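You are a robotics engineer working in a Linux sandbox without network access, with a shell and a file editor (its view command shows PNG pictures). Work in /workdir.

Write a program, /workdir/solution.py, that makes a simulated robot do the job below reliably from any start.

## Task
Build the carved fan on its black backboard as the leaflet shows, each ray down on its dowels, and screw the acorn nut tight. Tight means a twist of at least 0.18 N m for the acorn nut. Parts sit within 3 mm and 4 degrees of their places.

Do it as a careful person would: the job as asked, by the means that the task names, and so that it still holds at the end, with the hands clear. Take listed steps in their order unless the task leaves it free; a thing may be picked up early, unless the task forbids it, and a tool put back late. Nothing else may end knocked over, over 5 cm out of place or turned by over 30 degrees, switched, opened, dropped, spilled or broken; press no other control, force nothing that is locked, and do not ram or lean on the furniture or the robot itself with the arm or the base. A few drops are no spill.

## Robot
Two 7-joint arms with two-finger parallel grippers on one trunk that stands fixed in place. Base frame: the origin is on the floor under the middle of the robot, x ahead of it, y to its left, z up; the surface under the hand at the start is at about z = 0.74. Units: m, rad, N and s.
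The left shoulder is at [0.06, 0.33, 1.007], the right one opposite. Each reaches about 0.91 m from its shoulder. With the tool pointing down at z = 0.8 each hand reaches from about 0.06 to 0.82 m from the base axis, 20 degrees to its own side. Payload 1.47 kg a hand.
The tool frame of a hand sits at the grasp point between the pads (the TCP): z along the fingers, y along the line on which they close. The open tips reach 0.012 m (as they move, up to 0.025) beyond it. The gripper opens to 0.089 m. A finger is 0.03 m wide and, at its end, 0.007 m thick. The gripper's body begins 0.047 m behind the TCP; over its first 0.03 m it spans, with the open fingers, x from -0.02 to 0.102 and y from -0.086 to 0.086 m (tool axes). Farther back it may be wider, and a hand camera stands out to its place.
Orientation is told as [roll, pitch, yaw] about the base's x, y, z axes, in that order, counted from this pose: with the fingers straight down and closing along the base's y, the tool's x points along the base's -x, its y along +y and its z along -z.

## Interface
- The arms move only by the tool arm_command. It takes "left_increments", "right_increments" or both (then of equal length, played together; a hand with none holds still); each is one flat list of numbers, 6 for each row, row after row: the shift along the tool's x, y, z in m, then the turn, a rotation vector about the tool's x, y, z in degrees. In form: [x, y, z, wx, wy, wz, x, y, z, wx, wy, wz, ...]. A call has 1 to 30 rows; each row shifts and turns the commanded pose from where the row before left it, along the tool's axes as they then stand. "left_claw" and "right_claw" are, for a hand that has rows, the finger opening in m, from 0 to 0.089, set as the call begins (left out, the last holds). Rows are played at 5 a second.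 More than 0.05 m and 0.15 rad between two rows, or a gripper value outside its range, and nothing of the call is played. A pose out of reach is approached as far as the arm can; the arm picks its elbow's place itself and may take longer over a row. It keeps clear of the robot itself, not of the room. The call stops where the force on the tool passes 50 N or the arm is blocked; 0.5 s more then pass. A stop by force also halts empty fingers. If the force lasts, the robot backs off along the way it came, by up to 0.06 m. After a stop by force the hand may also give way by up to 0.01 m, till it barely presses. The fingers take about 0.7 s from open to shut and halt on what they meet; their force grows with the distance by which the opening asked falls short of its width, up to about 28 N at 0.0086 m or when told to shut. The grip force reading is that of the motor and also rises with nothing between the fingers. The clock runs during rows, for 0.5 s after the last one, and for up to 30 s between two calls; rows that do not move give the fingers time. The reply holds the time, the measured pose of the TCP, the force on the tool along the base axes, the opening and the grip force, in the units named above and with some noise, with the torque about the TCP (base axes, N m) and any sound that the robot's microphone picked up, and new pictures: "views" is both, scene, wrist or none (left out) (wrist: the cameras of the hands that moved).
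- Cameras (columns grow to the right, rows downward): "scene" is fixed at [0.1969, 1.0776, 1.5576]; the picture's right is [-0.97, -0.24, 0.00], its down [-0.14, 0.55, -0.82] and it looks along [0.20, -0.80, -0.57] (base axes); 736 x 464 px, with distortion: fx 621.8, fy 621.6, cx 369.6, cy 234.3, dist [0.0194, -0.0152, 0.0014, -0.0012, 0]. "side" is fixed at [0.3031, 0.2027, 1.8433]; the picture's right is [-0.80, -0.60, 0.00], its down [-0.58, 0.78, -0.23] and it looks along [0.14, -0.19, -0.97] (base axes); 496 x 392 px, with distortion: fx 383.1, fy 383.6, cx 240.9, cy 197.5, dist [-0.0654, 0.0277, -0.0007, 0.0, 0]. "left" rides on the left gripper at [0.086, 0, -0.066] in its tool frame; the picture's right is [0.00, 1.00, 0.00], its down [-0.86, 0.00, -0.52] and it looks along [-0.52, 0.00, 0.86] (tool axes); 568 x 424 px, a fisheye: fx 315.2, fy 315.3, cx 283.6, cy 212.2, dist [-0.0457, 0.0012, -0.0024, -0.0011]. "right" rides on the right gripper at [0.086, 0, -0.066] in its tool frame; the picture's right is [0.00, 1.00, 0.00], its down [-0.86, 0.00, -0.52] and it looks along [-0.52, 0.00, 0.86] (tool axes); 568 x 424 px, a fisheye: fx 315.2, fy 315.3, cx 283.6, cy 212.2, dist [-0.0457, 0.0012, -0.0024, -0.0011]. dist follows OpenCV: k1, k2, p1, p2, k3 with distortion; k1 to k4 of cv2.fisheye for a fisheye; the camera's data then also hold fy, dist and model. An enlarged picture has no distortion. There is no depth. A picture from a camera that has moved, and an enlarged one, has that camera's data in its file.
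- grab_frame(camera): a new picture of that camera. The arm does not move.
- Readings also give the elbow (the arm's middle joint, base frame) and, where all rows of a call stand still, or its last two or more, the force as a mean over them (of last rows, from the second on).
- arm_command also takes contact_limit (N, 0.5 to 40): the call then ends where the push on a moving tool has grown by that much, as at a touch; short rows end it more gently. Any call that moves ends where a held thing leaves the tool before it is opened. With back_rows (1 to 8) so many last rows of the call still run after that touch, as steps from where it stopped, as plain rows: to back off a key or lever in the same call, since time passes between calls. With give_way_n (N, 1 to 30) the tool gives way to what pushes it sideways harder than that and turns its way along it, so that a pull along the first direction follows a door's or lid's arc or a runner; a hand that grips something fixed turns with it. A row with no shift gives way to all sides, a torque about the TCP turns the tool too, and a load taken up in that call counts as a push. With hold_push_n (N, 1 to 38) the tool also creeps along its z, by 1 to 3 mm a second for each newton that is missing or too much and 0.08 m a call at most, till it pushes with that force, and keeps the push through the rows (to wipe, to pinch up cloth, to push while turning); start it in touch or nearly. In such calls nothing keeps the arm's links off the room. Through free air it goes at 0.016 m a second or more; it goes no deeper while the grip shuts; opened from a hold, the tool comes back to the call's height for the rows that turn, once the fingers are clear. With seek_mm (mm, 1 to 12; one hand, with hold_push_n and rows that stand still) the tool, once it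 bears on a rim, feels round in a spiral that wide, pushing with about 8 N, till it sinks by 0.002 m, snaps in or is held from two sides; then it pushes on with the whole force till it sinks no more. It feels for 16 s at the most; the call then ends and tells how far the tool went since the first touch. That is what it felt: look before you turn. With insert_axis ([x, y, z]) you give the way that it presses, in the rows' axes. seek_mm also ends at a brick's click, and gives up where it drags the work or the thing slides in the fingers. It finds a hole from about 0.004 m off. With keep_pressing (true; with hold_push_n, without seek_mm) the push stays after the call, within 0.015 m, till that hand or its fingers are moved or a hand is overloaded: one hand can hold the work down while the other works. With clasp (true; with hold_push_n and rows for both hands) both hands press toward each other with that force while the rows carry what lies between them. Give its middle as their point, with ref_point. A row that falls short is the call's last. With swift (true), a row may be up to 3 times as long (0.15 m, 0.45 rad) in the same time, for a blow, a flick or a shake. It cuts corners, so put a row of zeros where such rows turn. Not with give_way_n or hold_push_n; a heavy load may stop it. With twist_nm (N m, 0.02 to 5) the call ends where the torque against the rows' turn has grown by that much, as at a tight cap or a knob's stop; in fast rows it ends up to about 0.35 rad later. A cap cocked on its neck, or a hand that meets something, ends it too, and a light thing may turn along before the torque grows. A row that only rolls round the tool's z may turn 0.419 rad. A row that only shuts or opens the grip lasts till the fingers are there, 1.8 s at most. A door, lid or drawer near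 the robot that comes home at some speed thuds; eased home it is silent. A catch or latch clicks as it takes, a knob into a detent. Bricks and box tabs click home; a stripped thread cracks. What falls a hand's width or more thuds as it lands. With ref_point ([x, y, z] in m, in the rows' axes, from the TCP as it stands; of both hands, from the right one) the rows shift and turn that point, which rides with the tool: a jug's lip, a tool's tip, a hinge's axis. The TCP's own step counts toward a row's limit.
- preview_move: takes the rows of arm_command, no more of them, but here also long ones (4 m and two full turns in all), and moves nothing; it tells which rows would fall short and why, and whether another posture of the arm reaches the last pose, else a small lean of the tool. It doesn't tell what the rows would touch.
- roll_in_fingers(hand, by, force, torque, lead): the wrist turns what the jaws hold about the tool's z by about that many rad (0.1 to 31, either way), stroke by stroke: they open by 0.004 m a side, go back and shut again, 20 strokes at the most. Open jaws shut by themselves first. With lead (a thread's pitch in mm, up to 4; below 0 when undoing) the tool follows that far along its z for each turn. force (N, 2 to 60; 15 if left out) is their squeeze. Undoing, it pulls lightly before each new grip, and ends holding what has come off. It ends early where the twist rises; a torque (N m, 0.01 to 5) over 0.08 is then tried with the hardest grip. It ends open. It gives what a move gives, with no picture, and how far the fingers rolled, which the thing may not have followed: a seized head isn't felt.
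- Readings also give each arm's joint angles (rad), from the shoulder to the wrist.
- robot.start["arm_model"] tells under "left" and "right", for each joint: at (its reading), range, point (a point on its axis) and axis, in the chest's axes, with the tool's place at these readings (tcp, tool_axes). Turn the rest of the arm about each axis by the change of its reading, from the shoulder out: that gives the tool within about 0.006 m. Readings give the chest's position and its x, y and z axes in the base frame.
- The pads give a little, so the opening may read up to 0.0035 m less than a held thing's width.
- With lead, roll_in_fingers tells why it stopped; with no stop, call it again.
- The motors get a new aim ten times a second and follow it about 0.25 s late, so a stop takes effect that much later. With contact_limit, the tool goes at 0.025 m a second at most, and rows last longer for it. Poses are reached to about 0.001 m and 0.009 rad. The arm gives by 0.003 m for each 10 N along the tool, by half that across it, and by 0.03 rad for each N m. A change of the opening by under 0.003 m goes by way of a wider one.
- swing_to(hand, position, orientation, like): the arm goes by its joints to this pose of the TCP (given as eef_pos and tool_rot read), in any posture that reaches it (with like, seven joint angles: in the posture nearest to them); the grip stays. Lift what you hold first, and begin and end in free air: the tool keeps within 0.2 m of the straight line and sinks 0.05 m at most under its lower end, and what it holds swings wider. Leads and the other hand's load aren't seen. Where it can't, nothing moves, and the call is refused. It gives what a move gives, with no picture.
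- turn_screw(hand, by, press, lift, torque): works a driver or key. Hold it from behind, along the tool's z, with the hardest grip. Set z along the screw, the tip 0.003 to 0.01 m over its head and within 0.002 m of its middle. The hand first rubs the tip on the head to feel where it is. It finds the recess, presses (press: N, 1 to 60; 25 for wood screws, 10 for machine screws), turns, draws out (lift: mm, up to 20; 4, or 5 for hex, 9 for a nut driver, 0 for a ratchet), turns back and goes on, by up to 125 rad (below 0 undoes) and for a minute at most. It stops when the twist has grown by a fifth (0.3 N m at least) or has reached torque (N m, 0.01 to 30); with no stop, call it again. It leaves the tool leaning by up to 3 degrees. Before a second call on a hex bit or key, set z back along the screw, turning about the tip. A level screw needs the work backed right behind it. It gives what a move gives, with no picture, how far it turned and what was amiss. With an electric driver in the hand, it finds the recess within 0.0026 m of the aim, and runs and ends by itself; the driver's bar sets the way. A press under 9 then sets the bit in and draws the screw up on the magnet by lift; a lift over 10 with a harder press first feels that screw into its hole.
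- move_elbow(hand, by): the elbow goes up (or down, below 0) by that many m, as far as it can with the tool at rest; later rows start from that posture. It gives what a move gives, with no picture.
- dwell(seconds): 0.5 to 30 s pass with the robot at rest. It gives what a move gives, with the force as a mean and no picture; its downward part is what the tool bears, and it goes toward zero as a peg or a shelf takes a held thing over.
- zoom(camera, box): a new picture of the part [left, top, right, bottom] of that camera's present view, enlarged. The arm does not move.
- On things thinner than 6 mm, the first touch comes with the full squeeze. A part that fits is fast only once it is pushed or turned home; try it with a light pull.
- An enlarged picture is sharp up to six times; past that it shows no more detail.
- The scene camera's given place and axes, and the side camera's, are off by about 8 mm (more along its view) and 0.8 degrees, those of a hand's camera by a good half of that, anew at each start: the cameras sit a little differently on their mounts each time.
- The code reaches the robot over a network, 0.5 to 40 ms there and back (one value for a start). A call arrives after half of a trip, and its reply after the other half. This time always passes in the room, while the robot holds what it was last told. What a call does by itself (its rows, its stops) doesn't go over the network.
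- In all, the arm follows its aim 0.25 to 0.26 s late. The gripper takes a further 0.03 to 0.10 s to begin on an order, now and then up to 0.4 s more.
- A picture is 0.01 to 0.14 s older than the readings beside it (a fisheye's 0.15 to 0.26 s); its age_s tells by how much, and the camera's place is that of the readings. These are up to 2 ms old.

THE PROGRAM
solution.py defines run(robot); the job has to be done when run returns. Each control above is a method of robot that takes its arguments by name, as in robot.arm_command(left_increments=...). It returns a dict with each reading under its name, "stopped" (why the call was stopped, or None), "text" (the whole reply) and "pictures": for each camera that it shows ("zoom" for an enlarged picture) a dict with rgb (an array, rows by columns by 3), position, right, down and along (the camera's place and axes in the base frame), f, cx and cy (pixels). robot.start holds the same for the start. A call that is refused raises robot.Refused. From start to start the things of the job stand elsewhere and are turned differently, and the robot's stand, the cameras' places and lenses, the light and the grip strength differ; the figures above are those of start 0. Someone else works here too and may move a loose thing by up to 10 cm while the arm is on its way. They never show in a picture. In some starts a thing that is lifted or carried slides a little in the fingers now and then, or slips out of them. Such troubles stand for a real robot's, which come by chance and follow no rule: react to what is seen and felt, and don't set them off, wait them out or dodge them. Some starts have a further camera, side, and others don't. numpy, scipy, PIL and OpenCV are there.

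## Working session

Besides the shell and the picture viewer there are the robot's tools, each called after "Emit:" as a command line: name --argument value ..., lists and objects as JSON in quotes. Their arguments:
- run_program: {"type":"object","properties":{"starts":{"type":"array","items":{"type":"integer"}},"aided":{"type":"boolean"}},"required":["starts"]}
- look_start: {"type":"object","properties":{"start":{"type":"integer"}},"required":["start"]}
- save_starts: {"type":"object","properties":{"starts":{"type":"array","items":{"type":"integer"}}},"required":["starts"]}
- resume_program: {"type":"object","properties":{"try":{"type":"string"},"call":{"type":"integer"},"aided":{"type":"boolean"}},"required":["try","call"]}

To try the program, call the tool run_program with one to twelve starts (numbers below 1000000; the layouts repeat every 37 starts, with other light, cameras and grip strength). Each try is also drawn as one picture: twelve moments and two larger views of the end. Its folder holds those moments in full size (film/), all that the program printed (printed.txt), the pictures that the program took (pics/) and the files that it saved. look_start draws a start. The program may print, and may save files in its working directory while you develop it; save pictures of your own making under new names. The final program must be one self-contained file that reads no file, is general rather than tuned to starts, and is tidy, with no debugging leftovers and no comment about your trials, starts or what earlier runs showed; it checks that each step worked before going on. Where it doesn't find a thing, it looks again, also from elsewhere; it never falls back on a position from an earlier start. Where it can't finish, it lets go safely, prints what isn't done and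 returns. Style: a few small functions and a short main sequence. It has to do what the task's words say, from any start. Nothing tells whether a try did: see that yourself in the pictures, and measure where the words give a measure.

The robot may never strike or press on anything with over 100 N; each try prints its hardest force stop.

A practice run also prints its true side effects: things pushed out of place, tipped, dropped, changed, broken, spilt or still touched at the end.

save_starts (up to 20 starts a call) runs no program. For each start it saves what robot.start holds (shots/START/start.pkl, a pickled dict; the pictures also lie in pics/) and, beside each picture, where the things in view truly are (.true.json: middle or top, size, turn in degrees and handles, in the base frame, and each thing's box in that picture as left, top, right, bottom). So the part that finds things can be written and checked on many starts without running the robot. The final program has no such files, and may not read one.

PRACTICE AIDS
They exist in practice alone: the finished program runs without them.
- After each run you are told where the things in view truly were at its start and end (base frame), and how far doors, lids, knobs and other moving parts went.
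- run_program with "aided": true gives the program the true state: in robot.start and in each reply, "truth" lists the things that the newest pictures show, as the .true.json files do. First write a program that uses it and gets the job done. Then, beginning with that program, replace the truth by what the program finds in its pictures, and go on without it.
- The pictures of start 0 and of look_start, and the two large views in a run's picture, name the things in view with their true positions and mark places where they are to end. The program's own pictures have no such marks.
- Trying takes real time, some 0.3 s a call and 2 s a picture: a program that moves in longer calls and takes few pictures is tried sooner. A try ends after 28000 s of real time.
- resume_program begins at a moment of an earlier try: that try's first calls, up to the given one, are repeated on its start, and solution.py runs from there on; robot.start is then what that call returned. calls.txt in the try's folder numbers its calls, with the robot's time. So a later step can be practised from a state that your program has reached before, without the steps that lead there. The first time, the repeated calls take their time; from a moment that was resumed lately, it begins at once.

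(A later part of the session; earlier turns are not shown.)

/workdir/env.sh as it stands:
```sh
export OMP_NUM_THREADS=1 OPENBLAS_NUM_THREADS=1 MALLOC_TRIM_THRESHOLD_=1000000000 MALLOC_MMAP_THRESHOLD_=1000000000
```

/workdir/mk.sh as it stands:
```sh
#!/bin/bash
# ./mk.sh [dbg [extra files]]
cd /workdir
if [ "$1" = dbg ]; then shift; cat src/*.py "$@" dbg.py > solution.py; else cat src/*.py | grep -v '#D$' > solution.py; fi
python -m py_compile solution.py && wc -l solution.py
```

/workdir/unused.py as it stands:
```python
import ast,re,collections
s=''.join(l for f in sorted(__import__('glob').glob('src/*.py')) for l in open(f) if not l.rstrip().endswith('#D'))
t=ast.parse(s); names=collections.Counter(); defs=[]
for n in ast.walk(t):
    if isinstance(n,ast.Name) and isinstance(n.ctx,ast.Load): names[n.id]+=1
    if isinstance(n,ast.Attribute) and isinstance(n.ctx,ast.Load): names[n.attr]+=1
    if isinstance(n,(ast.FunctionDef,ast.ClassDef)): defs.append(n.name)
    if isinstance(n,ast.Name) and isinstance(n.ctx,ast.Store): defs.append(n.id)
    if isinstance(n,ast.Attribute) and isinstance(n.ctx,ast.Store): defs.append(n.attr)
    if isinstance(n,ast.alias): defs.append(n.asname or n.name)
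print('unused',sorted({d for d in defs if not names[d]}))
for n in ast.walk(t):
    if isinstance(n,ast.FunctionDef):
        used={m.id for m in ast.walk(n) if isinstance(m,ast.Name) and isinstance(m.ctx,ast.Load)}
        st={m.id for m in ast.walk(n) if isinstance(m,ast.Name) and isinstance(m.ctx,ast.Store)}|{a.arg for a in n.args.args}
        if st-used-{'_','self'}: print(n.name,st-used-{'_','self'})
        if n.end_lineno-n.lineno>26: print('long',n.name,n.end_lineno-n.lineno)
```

View /workdir/v/a.png

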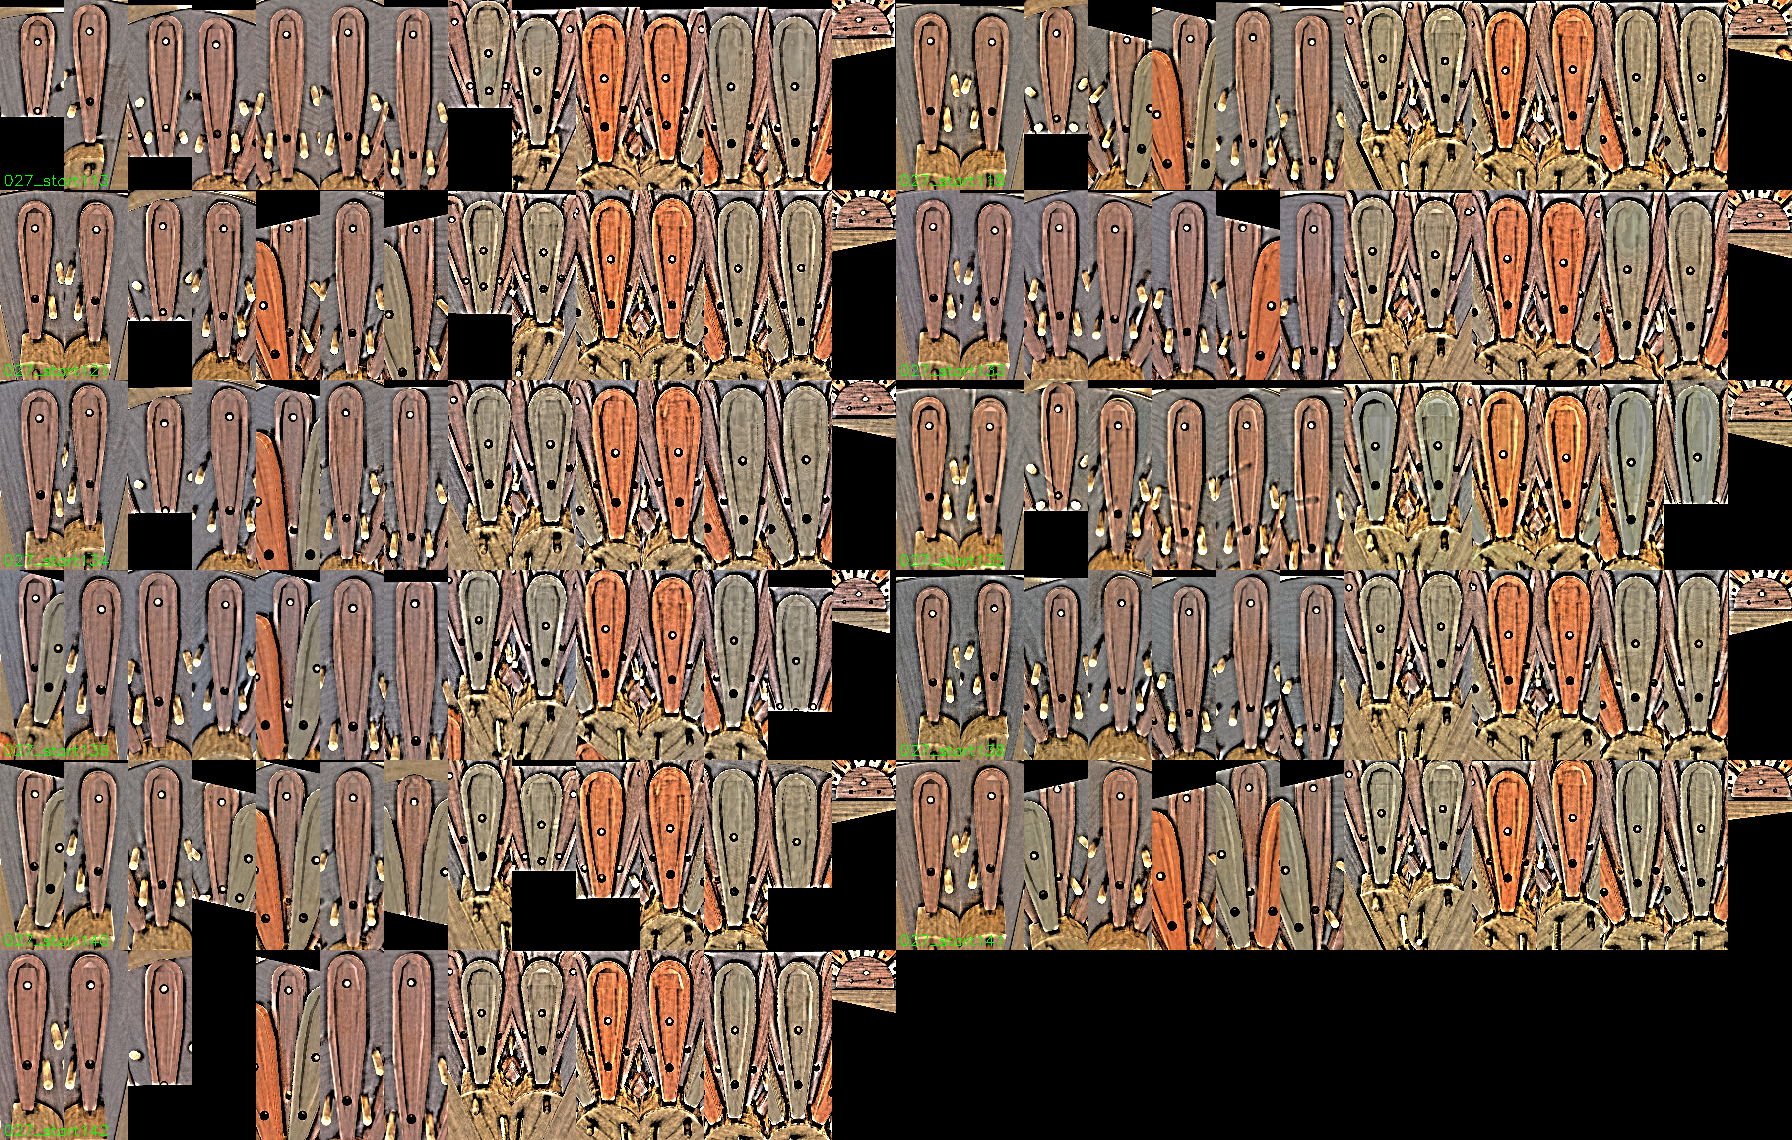

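```bash
cd /workdir && . env.sh && rm -rf src_028; cp -r src src_028; ./mk.sh dbg; python -c "print([n%37 for n in range(1003,1114,11)])"
```

```text
1600 solution.py
[4, 15, 26, 0, 11, 22, 33, 7, 18, 29, 3]
```

Emit:
run_program --starts '[139,1003,1014,1025,1036,1047,1058,1069,1080,1091,1102,1113]'

```text
start 139: the program ran to its end; ended at 936 s after 317 calls; force stops 0; side effects: none; picture: runs/028_start139/film.png
truly, at the start (base frame, m): half-round backboard middle [0.659, -0.02, 0.774], turned -90.0 degrees; shortest walnut ray middle [0.683, 0.177, 0.756], turned 0.0 degrees; short walnut ray middle [0.472, 0.011, 0.747], turned -74.0 degrees; long walnut ray middle [0.537, 0.238, 0.756], turned 0.0 degrees; longest walnut ray middle [0.544, 0.36, 0.756], turned 0.0 degrees; long walnut ray middle [0.537, 0.299, 0.756], turned 0.0 degrees; short walnut ray middle [0.53, 0.177, 0.756], turned 0.0 degrees; shortest walnut ray middle [0.683, 0.238, 0.756], turned 0.0 degrees; short lime ray middle [0.654, -0.279, 0.756], turned 0.0 degrees; middle cherry ray middle [0.521, -0.217, 0.756], turned 0.0 degrees; long lime ray middle [0.528, -0.403, 0.756], turned 0.0 degrees; long lime ray middle [0.528, -0.341, 0.756], turned 0.0 degrees; middle cherry ray middle [0.622, -0.529, 0.747], turned 87.0 degrees; short lime ray middle [0.654, -0.217, 0.756], turned 0.0 degrees; half-round hub middle [0.698, -0.372, 0.755], turned -90.0 degrees; acorn nut middle [0.781, -0.331, 0.756], turned -98.0 degrees
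truly, at the end (base frame, m): half-round backboard middle [0.659, -0.02, 0.774], turned -90.0 degrees; shortest walnut ray middle [0.587, -0.11, 0.767], turned -78.0 degrees; short walnut ray middle [0.629, -0.098, 0.767], turned -52.0 degrees; long walnut ray middle [0.664, 0.027, 0.767], turned 26.0 degrees; longest walnut ray middle [0.682, -0.02, 0.767], turned 0.0 degrees; long walnut ray middle [0.664, -0.066, 0.767], turned -26.0 degrees; short walnut ray middle [0.63, 0.059, 0.767], turned 52.0 degrees; shortest walnut ray middle [0.587, 0.072, 0.767], turned 78.0 degrees; short lime ray middle [0.604, -0.097, 0.781], turned -65.0 degrees; middle cherry ray middle [0.64, 0.038, 0.781], turned 39.0 degrees; long lime ray middle [0.665, -0.042, 0.781], turned -13.0 degrees; long lime ray middle [0.666, 0.004, 0.781], turned 13.0 degrees; middle cherry ray middle [0.64, -0.078, 0.781], turned -39.0 degrees; short lime ray middle [0.604, 0.058, 0.781], turned 65.0 degrees; half-round hub middle [0.59, -0.019, 0.794], turned -90.0 degrees; acorn nut middle [0.588, -0.019, 0.817], turned 71.0 degrees
real 2133 cpu 249

start 1003: the program ran to its end; ended at 928 s after 321 calls; force stops 0; side effects: none; picture: runs/028_start1003/film.png
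truly, at the start (base frame, m): half-round backboard middle [0.659, 0.08, 0.774], turned -90.0 degrees; shortest walnut ray middle [0.683, 0.277, 0.756], turned 0.0 degrees; short walnut ray middle [0.7, 0.418, 0.756], turned -171.0 degrees; long walnut ray middle [0.537, 0.338, 0.756], turned 0.0 degrees; longest walnut ray middle [0.544, 0.46, 0.756], turned 0.0 degrees; long walnut ray middle [0.537, 0.399, 0.756], turned 0.0 degrees; short walnut ray middle [0.477, 0.169, 0.747], turned -53.0 degrees; shortest walnut ray middle [0.683, 0.338, 0.756], turned 0.0 degrees; short lime ray middle [0.654, -0.179, 0.756], turned 0.0 degrees; middle cherry ray middle [0.521, -0.117, 0.756], turned 0.0 degrees; long lime ray middle [0.613, -0.428, 0.747], turned 168.0 degrees; long lime ray middle [0.53, -0.255, 0.756], turned 161.0 degrees; middle cherry ray middle [0.521, -0.179, 0.756], turned 0.0 degrees; short lime ray middle [0.483, 0.03, 0.747], turned 62.0 degrees; half-round hub middle [0.775, -0.221, 0.751], turned -41.0 degrees; acorn nut middle [0.632, -0.116, 0.765], turned -148.0 degrees
truly, at the end (base frame, m): half-round backboard middle [0.657, 0.079, 0.774], turned -89.0 degrees; shortest walnut ray middle [0.587, -0.013, 0.767], turned -77.0 degrees; short walnut ray middle [0.627, 0.157, 0.767], turned 53.0 degrees; long walnut ray middle [0.662, 0.032, 0.767], turned -25.0 degrees; longest walnut ray middle [0.68, 0.079, 0.767], turned 1.0 degrees; long walnut ray middle [0.662, 0.126, 0.767], turned 27.0 degrees; short walnut ray middle [0.628, 0.0, 0.767], turned -51.0 degrees; shortest walnut ray middle [0.584, 0.168, 0.767], turned 79.0 degrees; short lime ray middle [0.603, 0.0, 0.781], turned -64.0 degrees; middle cherry ray middle [0.637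, 0.137, 0.781], turned 40.0 degrees; long lime ray middle [0.663, 0.057, 0.781], turned -12.0 degrees; long lime ray middle [0.663, 0.102, 0.781], turned 14.0 degrees; middle cherry ray middle [0.639, 0.02, 0.781], turned -38.0 degrees; short lime ray middle [0.601, 0.156, 0.781], turned 65.0 degrees; half-round hub middle [0.588, 0.077, 0.794], turned -90.0 degrees; acorn nut middle [0.586, 0.078, 0.817], turned 18.0 degrees
real 2070 cpu 212

start 1014: the program ran to its end; ended at 899 s after 297 calls; force stops 0; side effects: none; picture: runs/028_start1014/film.png
truly, at the start (base frame, m): half-round backboard middle [0.61, -0.07, 0.774], turned -90.0 degrees; shortest walnut ray middle [0.633, 0.127, 0.756], turned 0.0 degrees; short walnut ray middle [0.64, 0.249, 0.756], turned 0.0 degrees; long walnut ray middle [0.487, 0.188, 0.756], turned 0.0 degrees; longest walnut ray middle [0.494, 0.31, 0.756], turned 0.0 degrees; long walnut ray middle [0.487, 0.249, 0.756], turned 0.0 degrees; short walnut ray middle [0.48, 0.127, 0.756], turned 0.0 degrees; shortest walnut ray middle [0.633, 0.188, 0.756], turned 0.0 degrees; short lime ray middle [0.738, -0.334, 0.747], turned -82.0 degrees; middle cherry ray middle [0.545, -0.272, 0.756], turned -179.0 degrees; long lime ray middle [0.445, -0.532, 0.747], turned -5.0 degrees; long lime ray middle [0.478, -0.391, 0.756], turned 0.0 degrees; middle cherry ray middle [0.471, -0.329, 0.756], turned 0.0 degrees; short lime ray middle [0.446, -0.133, 0.747], turned 92.0 degrees; half-round hub middle [0.578, -0.565, 0.746], turned 58.0 degrees; acorn nut middle [0.574, -0.462, 0.765], turned -30.0 degrees
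truly, at the end (base frame, m): half-round backboard middle [0.608, -0.07, 0.774], turned -90.0 degrees; shortest walnut ray middle [0.536, -0.161, 0.767], turned -78.0 degrees; short walnut ray middle [0.578, -0.149, 0.767], turned -52.0 degrees; long walnut ray middle [0.613, -0.117, 0.767], turned -26.0 degrees; longest walnut ray middle [0.631, -0.07, 0.767], turned 0.0 degrees; long walnut ray middle [0.613, -0.023, 0.767], turned 26.0 degrees; short walnut ray middle [0.578, 0.008, 0.767], turned 53.0 degrees; shortest walnut ray middle [0.536, 0.02, 0.767], turned 78.0 degrees; short lime ray middle [0.553, 0.008, 0.781], turned 65.0 degrees; middle cherry ray middle [0.589, -0.128, 0.781], turned -39.0 degrees; long lime ray middle [0.614, -0.092, 0.781], turned -13.0 degrees; long lime ray middle [0.613, -0.048, 0.781], turned 13.0 degrees; middle cherry ray middle [0.589, -0.012, 0.781], turned 39.0 degrees; short lime ray middle [0.553, -0.148, 0.781], turned -65.0 degrees; half-round hub middle [0.539, -0.07, 0.794], turned -90.0 degrees; acorn nut middle [0.536, -0.07, 0.817], turned 157.0 degrees
real 2054 cpu 223

start 1025: the program ran to its end; ended at 1079 s after 387 calls; force stops 0; side effects: none; picture: runs/028_start1025/film.png
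truly, at the start (base frame, m): half-round backboard middle [0.709, 0.08, 0.774], turned -90.0 degrees; shortest walnut ray middle [0.733, 0.277, 0.756], turned 0.0 degrees; short walnut ray middle [0.79, 0.462, 0.756], turned -18.0 degrees; long walnut ray middle [0.587, 0.338, 0.756], turned 0.0 degrees; longest walnut ray middle [0.594, 0.46, 0.756], turned 0.0 degrees; long walnut ray middle [0.587, 0.399, 0.756], turned 0.0 degrees; short walnut ray middle [0.58, 0.277, 0.756], turned 0.0 degrees; shortest walnut ray middle [0.773, 0.348, 0.756], turned -19.0 degrees; short lime ray middle [0.817, -0.164, 0.752], turned -40.0 degrees; middle cherry ray middle [0.528, -0.042, 0.747], turned -28.0 degrees; long lime ray middle [0.578, -0.303, 0.756], turned 0.0 degrees; long lime ray middle [0.578, -0.241, 0.756], turned 0.0 degrees; middle cherry ray middle [0.668, -0.421, 0.747], turned -173.0 degrees; short lime ray middle [0.704, -0.117, 0.756], turned 0.0 degrees; half-round hub middle [0.797, -0.268, 0.754], turned 176.0 degrees; acorn nut middle [0.684, -0.197, 0.765], turned 49.0 degrees
truly, at the end (base frame, m): half-round backboard middle [0.709, 0.08, 0.774], turned -90.0 degrees; shortest walnut ray middle [0.636, 0.17, 0.767], turned 78.0 degrees; short walnut ray middle [0.68, 0.001, 0.767], turned -52.0 degrees; long walnut ray middle [0.714, 0.127, 0.767], turned 26.0 degrees; longest walnut ray middle [0.732, 0.08, 0.767], turned 0.0 degrees; long walnut ray middle [0.714, 0.033, 0.767], turned -26.0 degrees; short walnut ray middle [0.679, 0.159, 0.767], turned 52.0 degrees; shortest walnut ray middle [0.637, -0.011, 0.767], turned -78.0 degrees; short lime ray middle [0.653, 0.158, 0.781], turned 65.0 degrees; middle cherry ray middle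 [0.69, 0.138, 0.781], turned 39.0 degrees; long lime ray middle [0.715, 0.103, 0.781], turned 13.0 degrees; long lime ray middle [0.715, 0.058, 0.781], turned -13.0 degrees; middle cherry ray middle [0.69, 0.021, 0.781], turned -39.0 degrees; short lime ray middle [0.654, 0.002, 0.781], turned -64.0 degrees; half-round hub middle [0.64, 0.08, 0.794], turned -90.0 degrees; acorn nut middle [0.637, 0.08, 0.817], turned -146.0 degrees
real 2349 cpu 262

start 1036: the program ran to its end; ended at 923 s after 317 calls; force stops 0; side effects: none; picture: runs/028_start1036/film.png
truly, at the start (base frame, m): half-round backboard middle [0.559, 0.03, 0.774], turned -90.0 degrees; shortest walnut ray middle [0.583, 0.227, 0.756], turned 0.0 degrees; short walnut ray middle [0.686, 0.304, 0.751], turned 99.0 degrees; long walnut ray middle [0.437, 0.288, 0.756], turned 0.0 degrees; longest walnut ray middle [0.444, 0.41, 0.756], turned 0.0 degrees; long walnut ray middle [0.437, 0.349, 0.756], turned 0.0 degrees; short walnut ray middle [0.384, 0.089, 0.747], turned -122.0 degrees; shortest walnut ray middle [0.582, 0.317, 0.756], turned 23.0 degrees; short lime ray middle [0.719, -0.313, 0.747], turned 158.0 degrees; middle cherry ray middle [0.365, -0.118, 0.753], turned -42.0 degrees; long lime ray middle [0.536, -0.469, 0.747], turned 25.0 degrees; long lime ray middle [0.384, -0.379, 0.756], turned -65.0 degrees; middle cherry ray middle [0.478, -0.317, 0.756], turned -101.0 degrees; short lime ray middle [0.604, -0.214, 0.756], turned -23.0 degrees; half-round hub middle [0.598, -0.322, 0.755], turned -90.0 degrees; acorn nut middle [0.473, -0.155, 0.765], turned -179.0 degrees
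truly, at the end (base frame, m): half-round backboard middle [0.558, 0.031, 0.774], turned -91.0 degrees; shortest walnut ray middle [0.487, 0.123, 0.767], turned 78.0 degrees; short walnut ray middle [0.527, -0.047, 0.767], turned -53.0 degrees; long walnut ray middle [0.563, 0.078, 0.767], turned 25.0 degrees; longest walnut ray middle [0.58, 0.031, 0.767], turned -1.0 degrees; long walnut ray middle [0.562, -0.015, 0.767], turned -27.0 degrees; short walnut ray middle [0.529, 0.11, 0.767], turned 51.0 degrees; shortest walnut ray middle [0.485, -0.059, 0.767], turned -79.0 degrees; short lime ray middle [0.502, -0.046, 0.781], turned -65.0 degrees; middle cherry ray middle [0.539, 0.09, 0.781], turned 38.0 degrees; long lime ray middle [0.564, 0.053, 0.781], turned 12.0 degrees; long lime ray middle [0.563, 0.008, 0.781], turned -14.0 degrees; middle cherry ray middle [0.538, -0.027, 0.781], turned -39.0 degrees; short lime ray middle [0.504, 0.11, 0.781], turned 64.0 degrees; half-round hub middle [0.489, 0.032, 0.794], turned -90.0 degrees; acorn nut middle [0.486, 0.032, 0.817], turned -160.0 degrees
real 2085 cpu 204

start 1047: the program ran to its end; ended at 896 s after 325 calls; force stops 0; side effects: none; picture: runs/028_start1047/film.png
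truly, at the start (base frame, m): half-round backboard middle [0.609, 0.03, 0.774], turned -90.0 degrees; shortest walnut ray middle [0.633, 0.227, 0.756], turned 0.0 degrees; short walnut ray middle [0.737, 0.334, 0.751], turned 96.0 degrees; long walnut ray middle [0.487, 0.288, 0.756], turned 0.0 degrees; longest walnut ray middle [0.538, 0.409, 0.756], turned -6.0 degrees; long walnut ray middle [0.453, 0.354, 0.756], turned -3.0 degrees; short walnut ray middle [0.43, 0.152, 0.752], turned 106.0 degrees; shortest walnut ray middle [0.634, 0.317, 0.756], turned -57.0 degrees; short lime ray middle [0.604, -0.232, 0.756], turned 1.0 degrees; middle cherry ray middle [0.47, -0.172, 0.756], turned 1.0 degrees; long lime ray middle [0.4, -0.363, 0.752], turned 94.0 degrees; long lime ray middle [0.475, -0.254, 0.756], turned 164.0 degrees; middle cherry ray middle [0.428, 0.004, 0.747], turned -127.0 degrees; short lime ray middle [0.603, -0.17, 0.756], turned 1.0 degrees; half-round hub middle [0.611, -0.375, 0.755], turned -111.0 degrees; acorn nut middle [0.736, -0.302, 0.756], turned -126.0 degrees
truly, at the end (base frame, m): half-round backboard middle [0.608, 0.03, 0.774], turned -90.0 degrees; shortest walnut ray middle [0.536, -0.06, 0.767], turned -78.0 degrees; short walnut ray middle [0.578, 0.109, 0.767], turned 51.0 degrees; long walnut ray middle [0.614, 0.077, 0.767], turned 26.0 degrees; longest walnut ray middle [0.631, 0.03, 0.767], turned 0.0 degrees; long walnut ray middle [0.613, -0.017, 0.767], turned -26.0 degrees; short walnut ray middle [0.578, -0.049, 0.767], turned -52.0 degrees; shortest walnut ray middle [0.537, 0.122, 0.767], turned 78.0 degrees; short lime ray middle [0.554, 0.108, 0.781], turned 65.0 degrees; middle cherry ray middle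 [0.589, 0.088, 0.781], turned 39.0 degrees; long lime ray middle [0.614, 0.053, 0.781], turned 13.0 degrees; long lime ray middle [0.615, 0.008, 0.781], turned -13.0 degrees; middle cherry ray middle [0.589, -0.029, 0.781], turned -39.0 degrees; short lime ray middle [0.554, -0.048, 0.781], turned -65.0 degrees; half-round hub middle [0.539, 0.03, 0.794], turned -90.0 degrees; acorn nut middle [0.537, 0.031, 0.817], turned -131.0 degrees
The short lime ray slipped out of the fingers.
real 2033 cpu 170

start 1058: the program ran to its end; ended at 858 s after 309 calls; force stops 0; side effects: none; picture: runs/028_start1058/film.png
truly, at the start (base frame, m): half-round backboard middle [0.66, -0.02, 0.774], turned -90.0 degrees; shortest walnut ray middle [0.459, -0.002, 0.747], turned -48.0 degrees; short walnut ray middle [0.726, 0.353, 0.756], turned -177.0 degrees; long walnut ray middle [0.537, 0.238, 0.756], turned 0.0 degrees; longest walnut ray middle [0.544, 0.36, 0.756], turned 0.0 degrees; long walnut ray middle [0.537, 0.299, 0.756], turned 0.0 degrees; short walnut ray middle [0.53, 0.177, 0.756], turned 0.0 degrees; shortest walnut ray middle [0.737, 0.227, 0.756], turned -35.0 degrees; short lime ray middle [0.789, -0.342, 0.747], turned 91.0 degrees; middle cherry ray middle [0.461, -0.46, 0.753], turned -87.0 degrees; long lime ray middle [0.529, -0.478, 0.752], turned 80.0 degrees; long lime ray middle [0.528, -0.341, 0.756], turned 0.0 degrees; middle cherry ray middle [0.467, -0.2, 0.756], turned -123.0 degrees; short lime ray middle [0.654, -0.217, 0.756], turned 0.0 degrees; half-round hub middle [0.69, -0.412, 0.755], turned -85.0 degrees; acorn nut middle [0.626, -0.405, 0.765], turned 129.0 degrees
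truly, at the end (base frame, m): half-round backboard middle [0.659, -0.02, 0.774], turned -90.0 degrees; shortest walnut ray middle [0.587, 0.071, 0.767], turned 78.0 degrees; short walnut ray middle [0.629, 0.059, 0.767], turned 52.0 degrees; long walnut ray middle [0.663, -0.066, 0.767], turned -26.0 degrees; longest walnut ray middle [0.681, -0.019, 0.767], turned 0.0 degrees; long walnut ray middle [0.663, 0.027, 0.767], turned 26.0 degrees; short walnut ray middle [0.629, -0.099, 0.767], turned -52.0 degrees; shortest walnut ray middle [0.586, -0.111, 0.767], turned -78.0 degrees; short lime ray middle [0.603, 0.058, 0.781], turned 64.0 degrees; middle cherry ray middle [0.639, -0.078, 0.781], turned -39.0 degrees; long lime ray middle [0.664, -0.042, 0.781], turned -12.0 degrees; long lime ray middle [0.665, 0.003, 0.781], turned 13.0 degrees; middle cherry ray middle [0.64, 0.039, 0.781], turned 39.0 degrees; short lime ray middle [0.604, -0.098, 0.781], turned -65.0 degrees; half-round hub middle [0.589, -0.02, 0.794], turned -90.0 degrees; acorn nut middle [0.587, -0.02, 0.817], turned -55.0 degrees
real 1963 cpu 163

start 1069: the program ran to its end; ended at 819 s after 292 calls; force stops 0; side effects: none; picture: runs/028_start1069/film.png
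truly, at the start (base frame, m): half-round backboard middle [0.71, -0.02, 0.774], turned -90.0 degrees; shortest walnut ray middle [0.733, 0.177, 0.756], turned 0.0 degrees; short walnut ray middle [0.74, 0.299, 0.756], turned 0.0 degrees; long walnut ray middle [0.587, 0.238, 0.756], turned 0.0 degrees; longest walnut ray middle [0.594, 0.36, 0.756], turned 0.0 degrees; long walnut ray middle [0.587, 0.299, 0.756], turned 0.0 degrees; short walnut ray middle [0.58, 0.177, 0.756], turned 0.0 degrees; shortest walnut ray middle [0.733, 0.238, 0.756], turned 0.0 degrees; short lime ray middle [0.727, -0.245, 0.756], turned 71.0 degrees; middle cherry ray middle [0.5, -0.179, 0.754], turned -65.0 degrees; long lime ray middle [0.757, -0.437, 0.756], turned 85.0 degrees; long lime ray middle [0.578, -0.341, 0.756], turned 0.0 degrees; middle cherry ray middle [0.571, -0.279, 0.756], turned 0.0 degrees; short lime ray middle [0.522, -0.037, 0.747], turned 53.0 degrees; half-round hub middle [0.607, -0.5, 0.746], turned -143.0 degrees; acorn nut middle [0.732, -0.331, 0.765], turned -19.0 degrees
truly, at the end (base frame, m): half-round backboard middle [0.71, -0.02, 0.774], turned -90.0 degrees; shortest walnut ray middle [0.638, 0.071, 0.767], turned 78.0 degrees; short walnut ray middle [0.679, -0.099, 0.767], turned -52.0 degrees; long walnut ray middle [0.714, 0.027, 0.767], turned 26.0 degrees; longest walnut ray middle [0.732, -0.02, 0.767], turned 0.0 degrees; long walnut ray middle [0.714, -0.067, 0.767], turned -26.0 degrees; short walnut ray middle [0.68, 0.059, 0.767], turned 52.0 degrees; shortest walnut ray middle [0.638, -0.111, 0.767], turned -78.0 degrees; short lime ray middle [0.654, -0.098, 0.781], turned -65.0 degrees; middle cherry ray middle [0.69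, -0.078, 0.781], turned -39.0 degrees; long lime ray middle [0.715, -0.042, 0.781], turned -13.0 degrees; long lime ray middle [0.715, 0.003, 0.781], turned 13.0 degrees; middle cherry ray middle [0.69, 0.039, 0.781], turned 39.0 degrees; short lime ray middle [0.654, 0.058, 0.781], turned 65.0 degrees; half-round hub middle [0.64, -0.019, 0.794], turned -91.0 degrees; acorn nut middle [0.638, -0.02, 0.817], turned -15.0 degrees
real 1851 cpu 158

start 1080: the program ran to its end; ended at 995 s after 343 calls; force stops 0; side effects: none; picture: runs/028_start1080/film.png
truly, at the start (base frame, m): half-round backboard middle [0.66, -0.07, 0.774], turned -90.0 degrees; shortest walnut ray middle [0.683, 0.127, 0.756], turned 0.0 degrees; short walnut ray middle [0.793, 0.206, 0.747], turned 90.0 degrees; long walnut ray middle [0.521, 0.17, 0.756], turned -179.0 degrees; longest walnut ray middle [0.544, 0.31, 0.756], turned 0.0 degrees; long walnut ray middle [0.537, 0.249, 0.756], turned 0.0 degrees; short walnut ray middle [0.53, 0.127, 0.756], turned 0.0 degrees; shortest walnut ray middle [0.67, 0.251, 0.756], turned -84.0 degrees; short lime ray middle [0.654, -0.329, 0.756], turned 0.0 degrees; middle cherry ray middle [0.473, 0.003, 0.747], turned -122.0 degrees; long lime ray middle [0.534, -0.582, 0.747], turned -20.0 degrees; long lime ray middle [0.528, -0.391, 0.756], turned 0.0 degrees; middle cherry ray middle [0.521, -0.329, 0.756], turned 0.0 degrees; short lime ray middle [0.773, -0.323, 0.747], turned -50.0 degrees; half-round hub middle [0.664, -0.508, 0.752], turned 98.0 degrees; acorn nut middle [0.515, -0.148, 0.756], turned -98.0 degrees
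truly, at the end (base frame, m): half-round backboard middle [0.659, -0.069, 0.774], turned -90.0 degrees; shortest walnut ray middle [0.587, 0.021, 0.767], turned 78.0 degrees; short walnut ray middle [0.629, 0.009, 0.767], turned 52.0 degrees; long walnut ray middle [0.663, -0.116, 0.767], turned -26.0 degrees; longest walnut ray middle [0.681, -0.069, 0.767], turned 0.0 degrees; long walnut ray middle [0.664, -0.022, 0.767], turned 26.0 degrees; short walnut ray middle [0.629, -0.148, 0.767], turned -52.0 degrees; shortest walnut ray middle [0.586, -0.16, 0.767], turned -78.0 degrees; short lime ray middle [0.603, -0.147, 0.781], turned -65.0 degrees; middle cherry ray middle [0.639, -0.011, 0.781], turned 39.0 degrees; long lime ray middle [0.664, -0.091, 0.781], turned -13.0 degrees; long lime ray middle [0.664, -0.047, 0.781], turned 13.0 degrees; middle cherry ray middle [0.639, -0.128, 0.781], turned -39.0 degrees; short lime ray middle [0.604, 0.008, 0.781], turned 65.0 degrees; half-round hub middle [0.589, -0.069, 0.794], turned -90.0 degrees; acorn nut middle [0.587, -0.069, 0.817], turned 53.0 degrees
real 2248 cpu 243

start 1091: the program ran to its end; ended at 962 s after 328 calls; force stops 0; side effects: none; picture: runs/028_start1091/film.png
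truly, at the start (base frame, m): half-round backboard middle [0.66, -0.02, 0.774], turned -90.0 degrees; shortest walnut ray middle [0.683, 0.177, 0.756], turned 0.0 degrees; short walnut ray middle [0.724, 0.343, 0.756], turned 131.0 degrees; long walnut ray middle [0.537, 0.238, 0.756], turned 0.0 degrees; longest walnut ray middle [0.544, 0.36, 0.756], turned 0.0 degrees; long walnut ray middle [0.537, 0.299, 0.756], turned 0.0 degrees; short walnut ray middle [0.53, 0.177, 0.756], turned 0.0 degrees; shortest walnut ray middle [0.683, 0.238, 0.756], turned 0.0 degrees; short lime ray middle [0.592, -0.348, 0.756], turned 2.0 degrees; middle cherry ray middle [0.521, -0.217, 0.756], turned 0.0 degrees; long lime ray middle [0.566, -0.451, 0.753], turned 26.0 degrees; long lime ray middle [0.465, -0.34, 0.756], turned -88.0 degrees; middle cherry ray middle [0.476, -0.084, 0.747], turned 98.0 degrees; short lime ray middle [0.654, -0.217, 0.756], turned 0.0 degrees; half-round hub middle [0.789, -0.242, 0.75], turned -11.0 degrees; acorn nut middle [0.771, -0.357, 0.756], turned 171.0 degrees
truly, at the end (base frame, m): half-round backboard middle [0.659, -0.02, 0.774], turned -90.0 degrees; shortest walnut ray middle [0.587, -0.112, 0.767], turned -78.0 degrees; short walnut ray middle [0.629, 0.058, 0.767], turned 52.0 degrees; long walnut ray middle [0.663, -0.067, 0.767], turned -26.0 degrees; longest walnut ray middle [0.681, -0.02, 0.767], turned 0.0 degrees; long walnut ray middle [0.664, 0.027, 0.767], turned 26.0 degrees; short walnut ray middle [0.629, -0.098, 0.767], turned -52.0 degrees; shortest walnut ray middle [0.587, 0.071, 0.767], turned 78.0 degrees; short lime ray middle [0.604, -0.099, 0.781], turned -65.0 degrees; middle cherry ray middle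 [0.64, -0.079, 0.781], turned -38.0 degrees; long lime ray middle [0.665, -0.042, 0.781], turned -13.0 degrees; long lime ray middle [0.664, 0.003, 0.781], turned 13.0 degrees; middle cherry ray middle [0.639, 0.038, 0.781], turned 39.0 degrees; short lime ray middle [0.603, 0.057, 0.781], turned 65.0 degrees; half-round hub middle [0.589, -0.02, 0.794], turned -90.0 degrees; acorn nut middle [0.587, -0.02, 0.817], turned 165.0 degrees
real 2168 cpu 239

start 1102: the program ran to its end; ended at 858 s after 306 calls; force stops 0; side effects: none; picture: runs/028_start1102/film.png
truly, at the start (base frame, m): half-round backboard middle [0.659, 0.08, 0.774], turned -90.0 degrees; shortest walnut ray middle [0.683, 0.277, 0.756], turned 0.0 degrees; short walnut ray middle [0.69, 0.399, 0.756], turned 0.0 degrees; long walnut ray middle [0.537, 0.338, 0.756], turned 0.0 degrees; longest walnut ray middle [0.544, 0.46, 0.756], turned 0.0 degrees; long walnut ray middle [0.537, 0.399, 0.756], turned 0.0 degrees; short walnut ray middle [0.737, 0.474, 0.756], turned -176.0 degrees; shortest walnut ray middle [0.683, 0.338, 0.756], turned 0.0 degrees; short lime ray middle [0.7, -0.126, 0.756], turned 174.0 degrees; middle cherry ray middle [0.784, -0.233, 0.747], turned -101.0 degrees; long lime ray middle [0.528, -0.303, 0.756], turned 0.0 degrees; long lime ray middle [0.524, -0.405, 0.747], turned -169.0 degrees; middle cherry ray middle [0.608, -0.198, 0.756], turned -168.0 degrees; short lime ray middle [0.487, 0.033, 0.747], turned 72.0 degrees; half-round hub middle [0.688, -0.402, 0.746], turned -48.0 degrees; acorn nut middle [0.717, -0.21, 0.765], turned 146.0 degrees
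truly, at the end (base frame, m): half-round backboard middle [0.659, 0.08, 0.774], turned -90.0 degrees; shortest walnut ray middle [0.587, -0.011, 0.767], turned -79.0 degrees; short walnut ray middle [0.629, 0.001, 0.767], turned -52.0 degrees; long walnut ray middle [0.663, 0.127, 0.767], turned 26.0 degrees; longest walnut ray middle [0.681, 0.08, 0.767], turned 0.0 degrees; long walnut ray middle [0.663, 0.034, 0.767], turned -26.0 degrees; short walnut ray middle [0.629, 0.159, 0.767], turned 52.0 degrees; shortest walnut ray middle [0.587, 0.172, 0.767], turned 78.0 degrees; short lime ray middle [0.604, 0.002, 0.781], turned -65.0 degrees; middle cherry ray middle [0.64, 0.139, 0.781], turned 40.0 degrees; long lime ray middle [0.665, 0.058, 0.781], turned -13.0 degrees; long lime ray middle [0.665, 0.103, 0.781], turned 13.0 degrees; middle cherry ray middle [0.639, 0.022, 0.781], turned -39.0 degrees; short lime ray middle [0.604, 0.158, 0.781], turned 65.0 degrees; half-round hub middle [0.59, 0.081, 0.794], turned -90.0 degrees; acorn nut middle [0.587, 0.08, 0.817], turned -47.0 degrees
real 1995 cpu 182

start 1113: the program ran to its end; ended at 1155 s after 381 calls; force stops 0; side effects: none; picture: runs/028_start1113/film.png
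truly, at the start (base frame, m): half-round backboard middle [0.709, 0.13, 0.774], turned -90.0 degrees; shortest walnut ray middle [0.733, 0.327, 0.756], turned 0.0 degrees; short walnut ray middle [0.798, 0.492, 0.756], turned -49.0 degrees; long walnut ray middle [0.587, 0.388, 0.756], turned 0.0 degrees; longest walnut ray middle [0.594, 0.51, 0.756], turned 0.0 degrees; long walnut ray middle [0.587, 0.449, 0.756], turned 0.0 degrees; short walnut ray middle [0.58, 0.327, 0.756], turned 0.0 degrees; shortest walnut ray middle [0.733, 0.388, 0.756], turned 0.0 degrees; short lime ray middle [0.704, -0.129, 0.756], turned 0.0 degrees; middle cherry ray middle [0.529, 0.042, 0.747], turned -60.0 degrees; long lime ray middle [0.611, -0.295, 0.753], turned 161.0 degrees; long lime ray middle [0.578, -0.191, 0.756], turned 0.0 degrees; middle cherry ray middle [0.532, -0.104, 0.756], turned 28.0 degrees; short lime ray middle [0.704, -0.067, 0.756], turned 0.0 degrees; half-round hub middle [0.748, -0.222, 0.755], turned -90.0 degrees; acorn nut middle [0.832, -0.212, 0.756], turned -123.0 degrees
truly, at the end (base frame, m): half-round backboard middle [0.708, 0.13, 0.774], turned -90.0 degrees; shortest walnut ray middle [0.637, 0.04, 0.767], turned -78.0 degrees; short walnut ray middle [0.679, 0.052, 0.767], turned -52.0 degrees; long walnut ray middle [0.714, 0.084, 0.767], turned -26.0 degrees; longest walnut ray middle [0.731, 0.131, 0.767], turned 0.0 degrees; long walnut ray middle [0.713, 0.178, 0.767], turned 26.0 degrees; short walnut ray middle [0.678, 0.209, 0.767], turned 52.0 degrees; shortest walnut ray middle [0.637, 0.221, 0.767], turned 78.0 degrees; short lime ray middle [0.653, 0.209, 0.781], turned 65.0 degrees; middle cherry ray middle [0.689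, 0.19, 0.781], turned 39.0 degrees; long lime ray middle [0.715, 0.153, 0.781], turned 13.0 degrees; long lime ray middle [0.715, 0.108, 0.781], turned -13.0 degrees; middle cherry ray middle [0.69, 0.072, 0.781], turned -39.0 degrees; short lime ray middle [0.653, 0.053, 0.781], turned -65.0 degrees; half-round hub middle [0.639, 0.13, 0.794], turned -90.0 degrees; acorn nut middle [0.637, 0.13, 0.817], turned -119.0 degrees
The short walnut ray slipped out of the fingers.
The long walnut ray slipped out of the fingers.
real 2482 cpu 354
```

```bash
cd /workdir && . env.sh; diff -rq src src_028; for d in runs/028_start*; do echo "$(basename $d): takes $(grep -c ' take ' $d/log.txt) notthere $(grep -c 'not there' $d/log.txt) search $(grep -c '  search' $d/log.txt) short $(grep -c 'short of' $d/log.txt) drag $(grep -c DRAG $d/log.txt) upset $(grep -c UPSET $d/log.txt) stop $(grep -c '\* STOP' $d/log.txt) refused $(grep -c REFUSED $d/log.txt) | $(grep roll_in_fingers $d/log.txt | tail -1 | cut -c1-230 | sed 's/.*torque.: //')"; done; python faces.py 028
```

```text
028_start1003: takes 16 notthere 0 search 1 short 0 drag 0 upset 0 stop 0 refused 0 | 0.27} the twist at the wrist rose to the torque asked for {'t': 920.3, 'fingers rolled': 3.281, 'strokes': 3}
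028_start1014: takes 15 notthere 0 search 0 short 0 drag 0 upset 0 stop 0 refused 0 | 0.27} the twist at the wrist rose to the torque asked for {'t': 891.8, 'fingers rolled': 3.595, 'strokes': 4}
028_start1025: takes 17 notthere 0 search 2 short 0 drag 0 upset 0 stop 0 refused 0 | 0.27} the twist at the wrist rose to the torque asked for {'t': 1071.7, 'fingers rolled': 3.578, 'strokes': 3}
028_start1036: takes 16 notthere 1 search 1 short 0 drag 0 upset 0 stop 0 refused 0 | 0.27} the twist at the wrist rose to the torque asked for {'t': 916.2, 'fingers rolled': 5.288, 'strokes': 5}
028_start1047: takes 16 notthere 0 search 1 short 1 drag 0 upset 0 stop 1 refused 0 | 0.27} the twist at the wrist rose to the torque asked for {'t': 888.4, 'fingers rolled': 3.403, 'strokes': 4}
028_start1058: takes 15 notthere 0 search 0 short 0 drag 0 upset 0 stop 0 refused 0 | 0.27} the twist at the wrist rose to the torque asked for {'t': 851.4, 'fingers rolled': 3.421, 'strokes': 4}
028_start1069: takes 15 notthere 0 search 0 short 0 drag 0 upset 0 stop 0 refused 0 | 0.26} the twist at the wrist rose to the torque asked for {'t': 812.5, 'fingers rolled': 0.646, 'strokes': 2}
028_start1080: takes 16 notthere 0 search 1 short 1 drag 0 upset 0 stop 0 refused 0 | 0.27} the twist at the wrist rose to the torque asked for {'t': 988.1, 'fingers rolled': 3.718, 'strokes': 3}
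028_start1091: takes 17 notthere 0 search 2 short 0 drag 0 upset 0 stop 0 refused 0 | 0.26} the twist at the wrist rose to the torque asked for {'t': 955.4, 'fingers rolled': 0.541, 'strokes': 2}
028_start1102: takes 15 notthere 0 search 0 short 0 drag 0 upset 0 stop 0 refused 0 | 0.27} the twist at the wrist rose to the torque asked for {'t': 850.2, 'fingers rolled': 3.718, 'strokes': 3}
028_start1113: takes 20 notthere 0 search 6 short 2 drag 0 upset 1 stop 2 refused 0 | 0.27} the twist at the wrist rose to the torque asked for {'t': 1148.5, 'fingers rolled': 3.403, 'strokes': 4}
028_start139: takes 17 notthere 0 search 2 short 0 drag 0 upset 0 stop 0 refused 0 | 0.27} the twist at the wrist rose to the torque asked for {'t': 928.8, 'fingers rolled': 3.421, 'strokes': 4}
```

View /workdir/v/a.png

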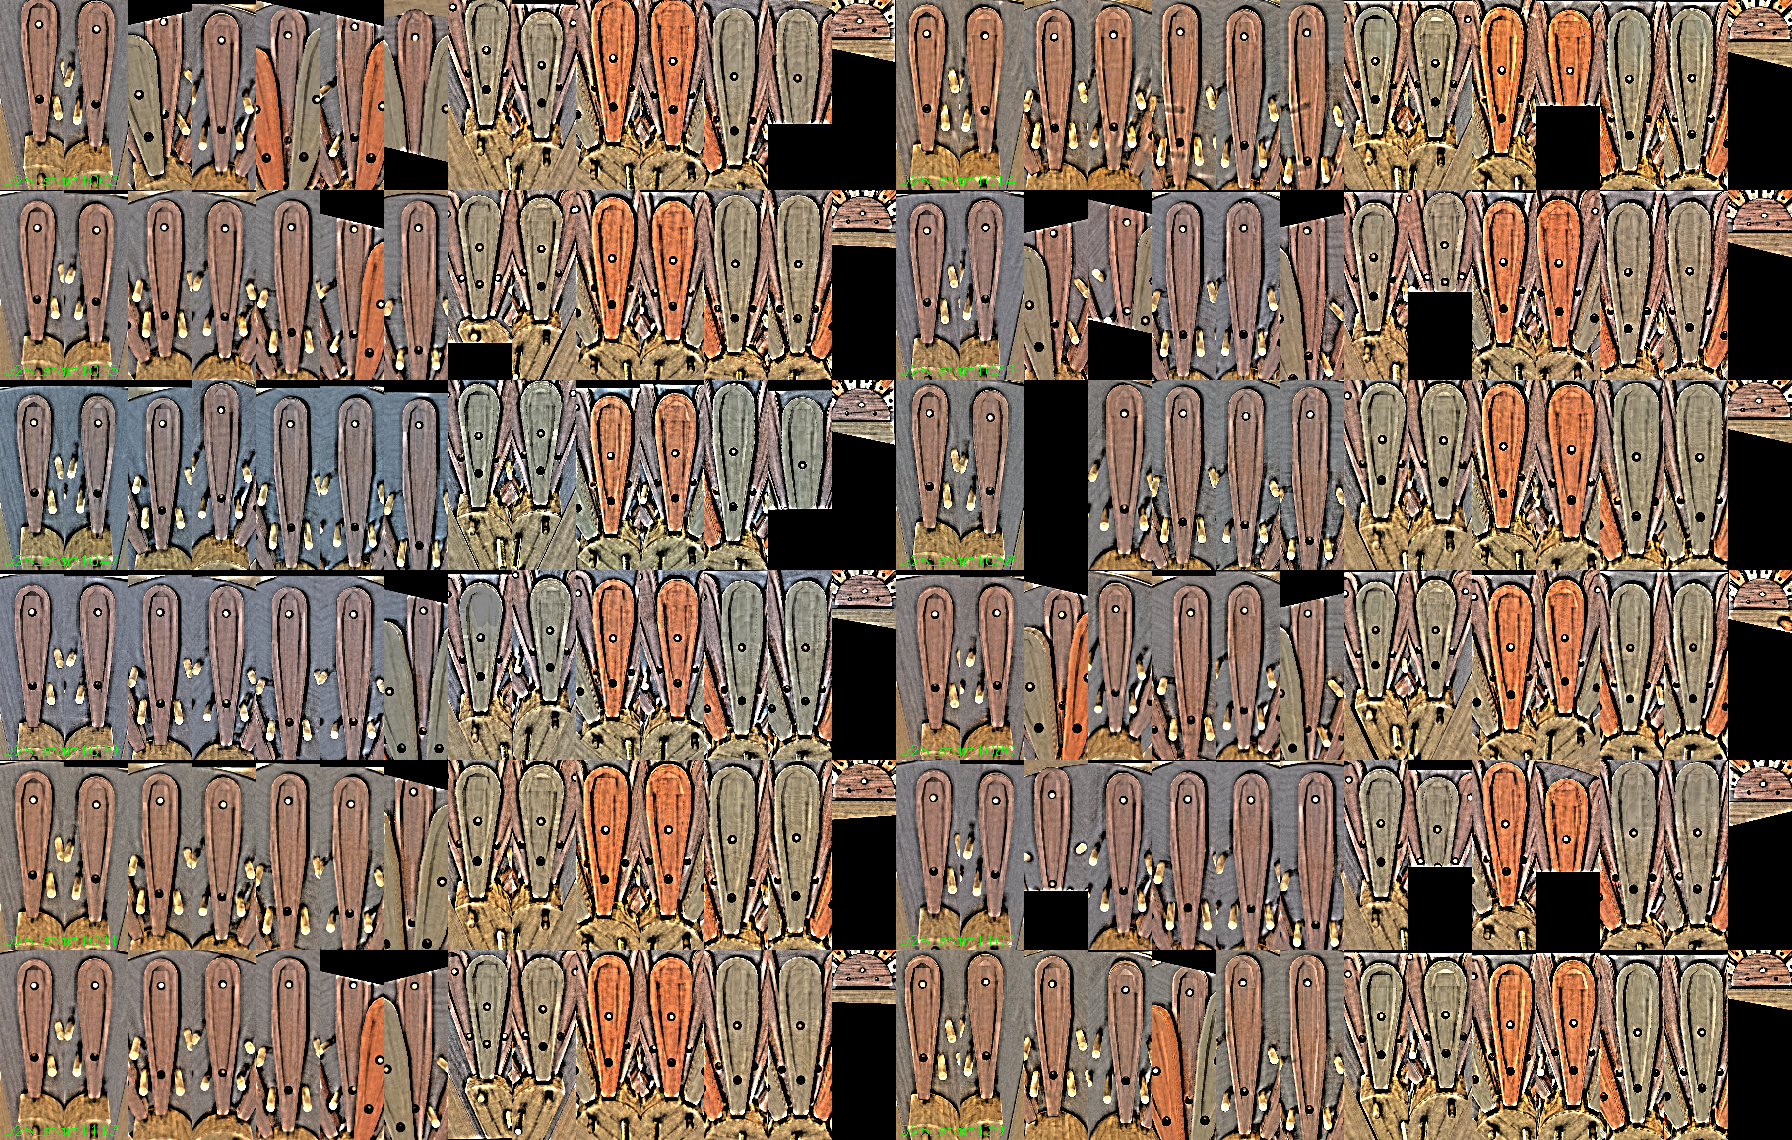

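```bash
cd /workdir && . env.sh && grep -h -A2 -E "short of|\* STOP" runs/028_start1080/log.txt runs/028_start1113/log.txt | cut -c1-170 | head -24; ./mk.sh && grep -c -E "#D|BENCH|_LOG|pickle" solution.py; awk 'length>120' solution.py | wc -l; python unused.py; cp solution.py solution_029.py; python -c "print([(n,n%37) for n in (2003,2006,2007,2010,2012,2015,2017,2018,2019,2030,2032,2034)])"
```

```text
#125 short of left [687.2 -11.7 846.4] [679.1   1.8 856.5] True [3.06, -1.365, -1.623, 1.14, -1.62, 1.592, 1.468]
#128   put down [621.4 131.6 761.2] 0.028
#133  * swing_to left None {'t': 376.3}
--
#83  * STOP stopped in row 8 (left hand): the held thing left the tool; the commanded pose is now the measured one
#83 short of left [695.8 229.8 843.9] [619.6 311.9 860.4] False [-0.101, 0.41, 0.154, 1.822, -0.094, 0.909, 0.229]
#83   LOST [593.9 308.8 840.7] 0.000
#87   note board 0.79 750 [ 0.2 -0.2 -0.3  0.1 -0.1 -0. ]
--
#164  * STOP stopped in row 8 (left hand): the held thing left the tool; the commanded pose is now the measured one
#164 short of left [736.6  72.7 847.8] [634.1 319.7 859. ] False [-0.049, 0.321, 0.072, 2.046, -0.089, 0.517, -0.038]
#164   LOST [609.2 323.8 835.9] 0.000
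#168   note board 0.78 1116 [ 0.3 -0.3 -0.7 -0.1 -0.1 -0. ]
1535 solution.py
0
0
unused ['_', '__init__', '__post_init__', 'run']
[(2003, 5), (2006, 8), (2007, 9), (2010, 12), (2012, 14), (2015, 17), (2017, 19), (2018, 20), (2019, 21), (2030, 32), (2032, 34), (2034, 36)]
```

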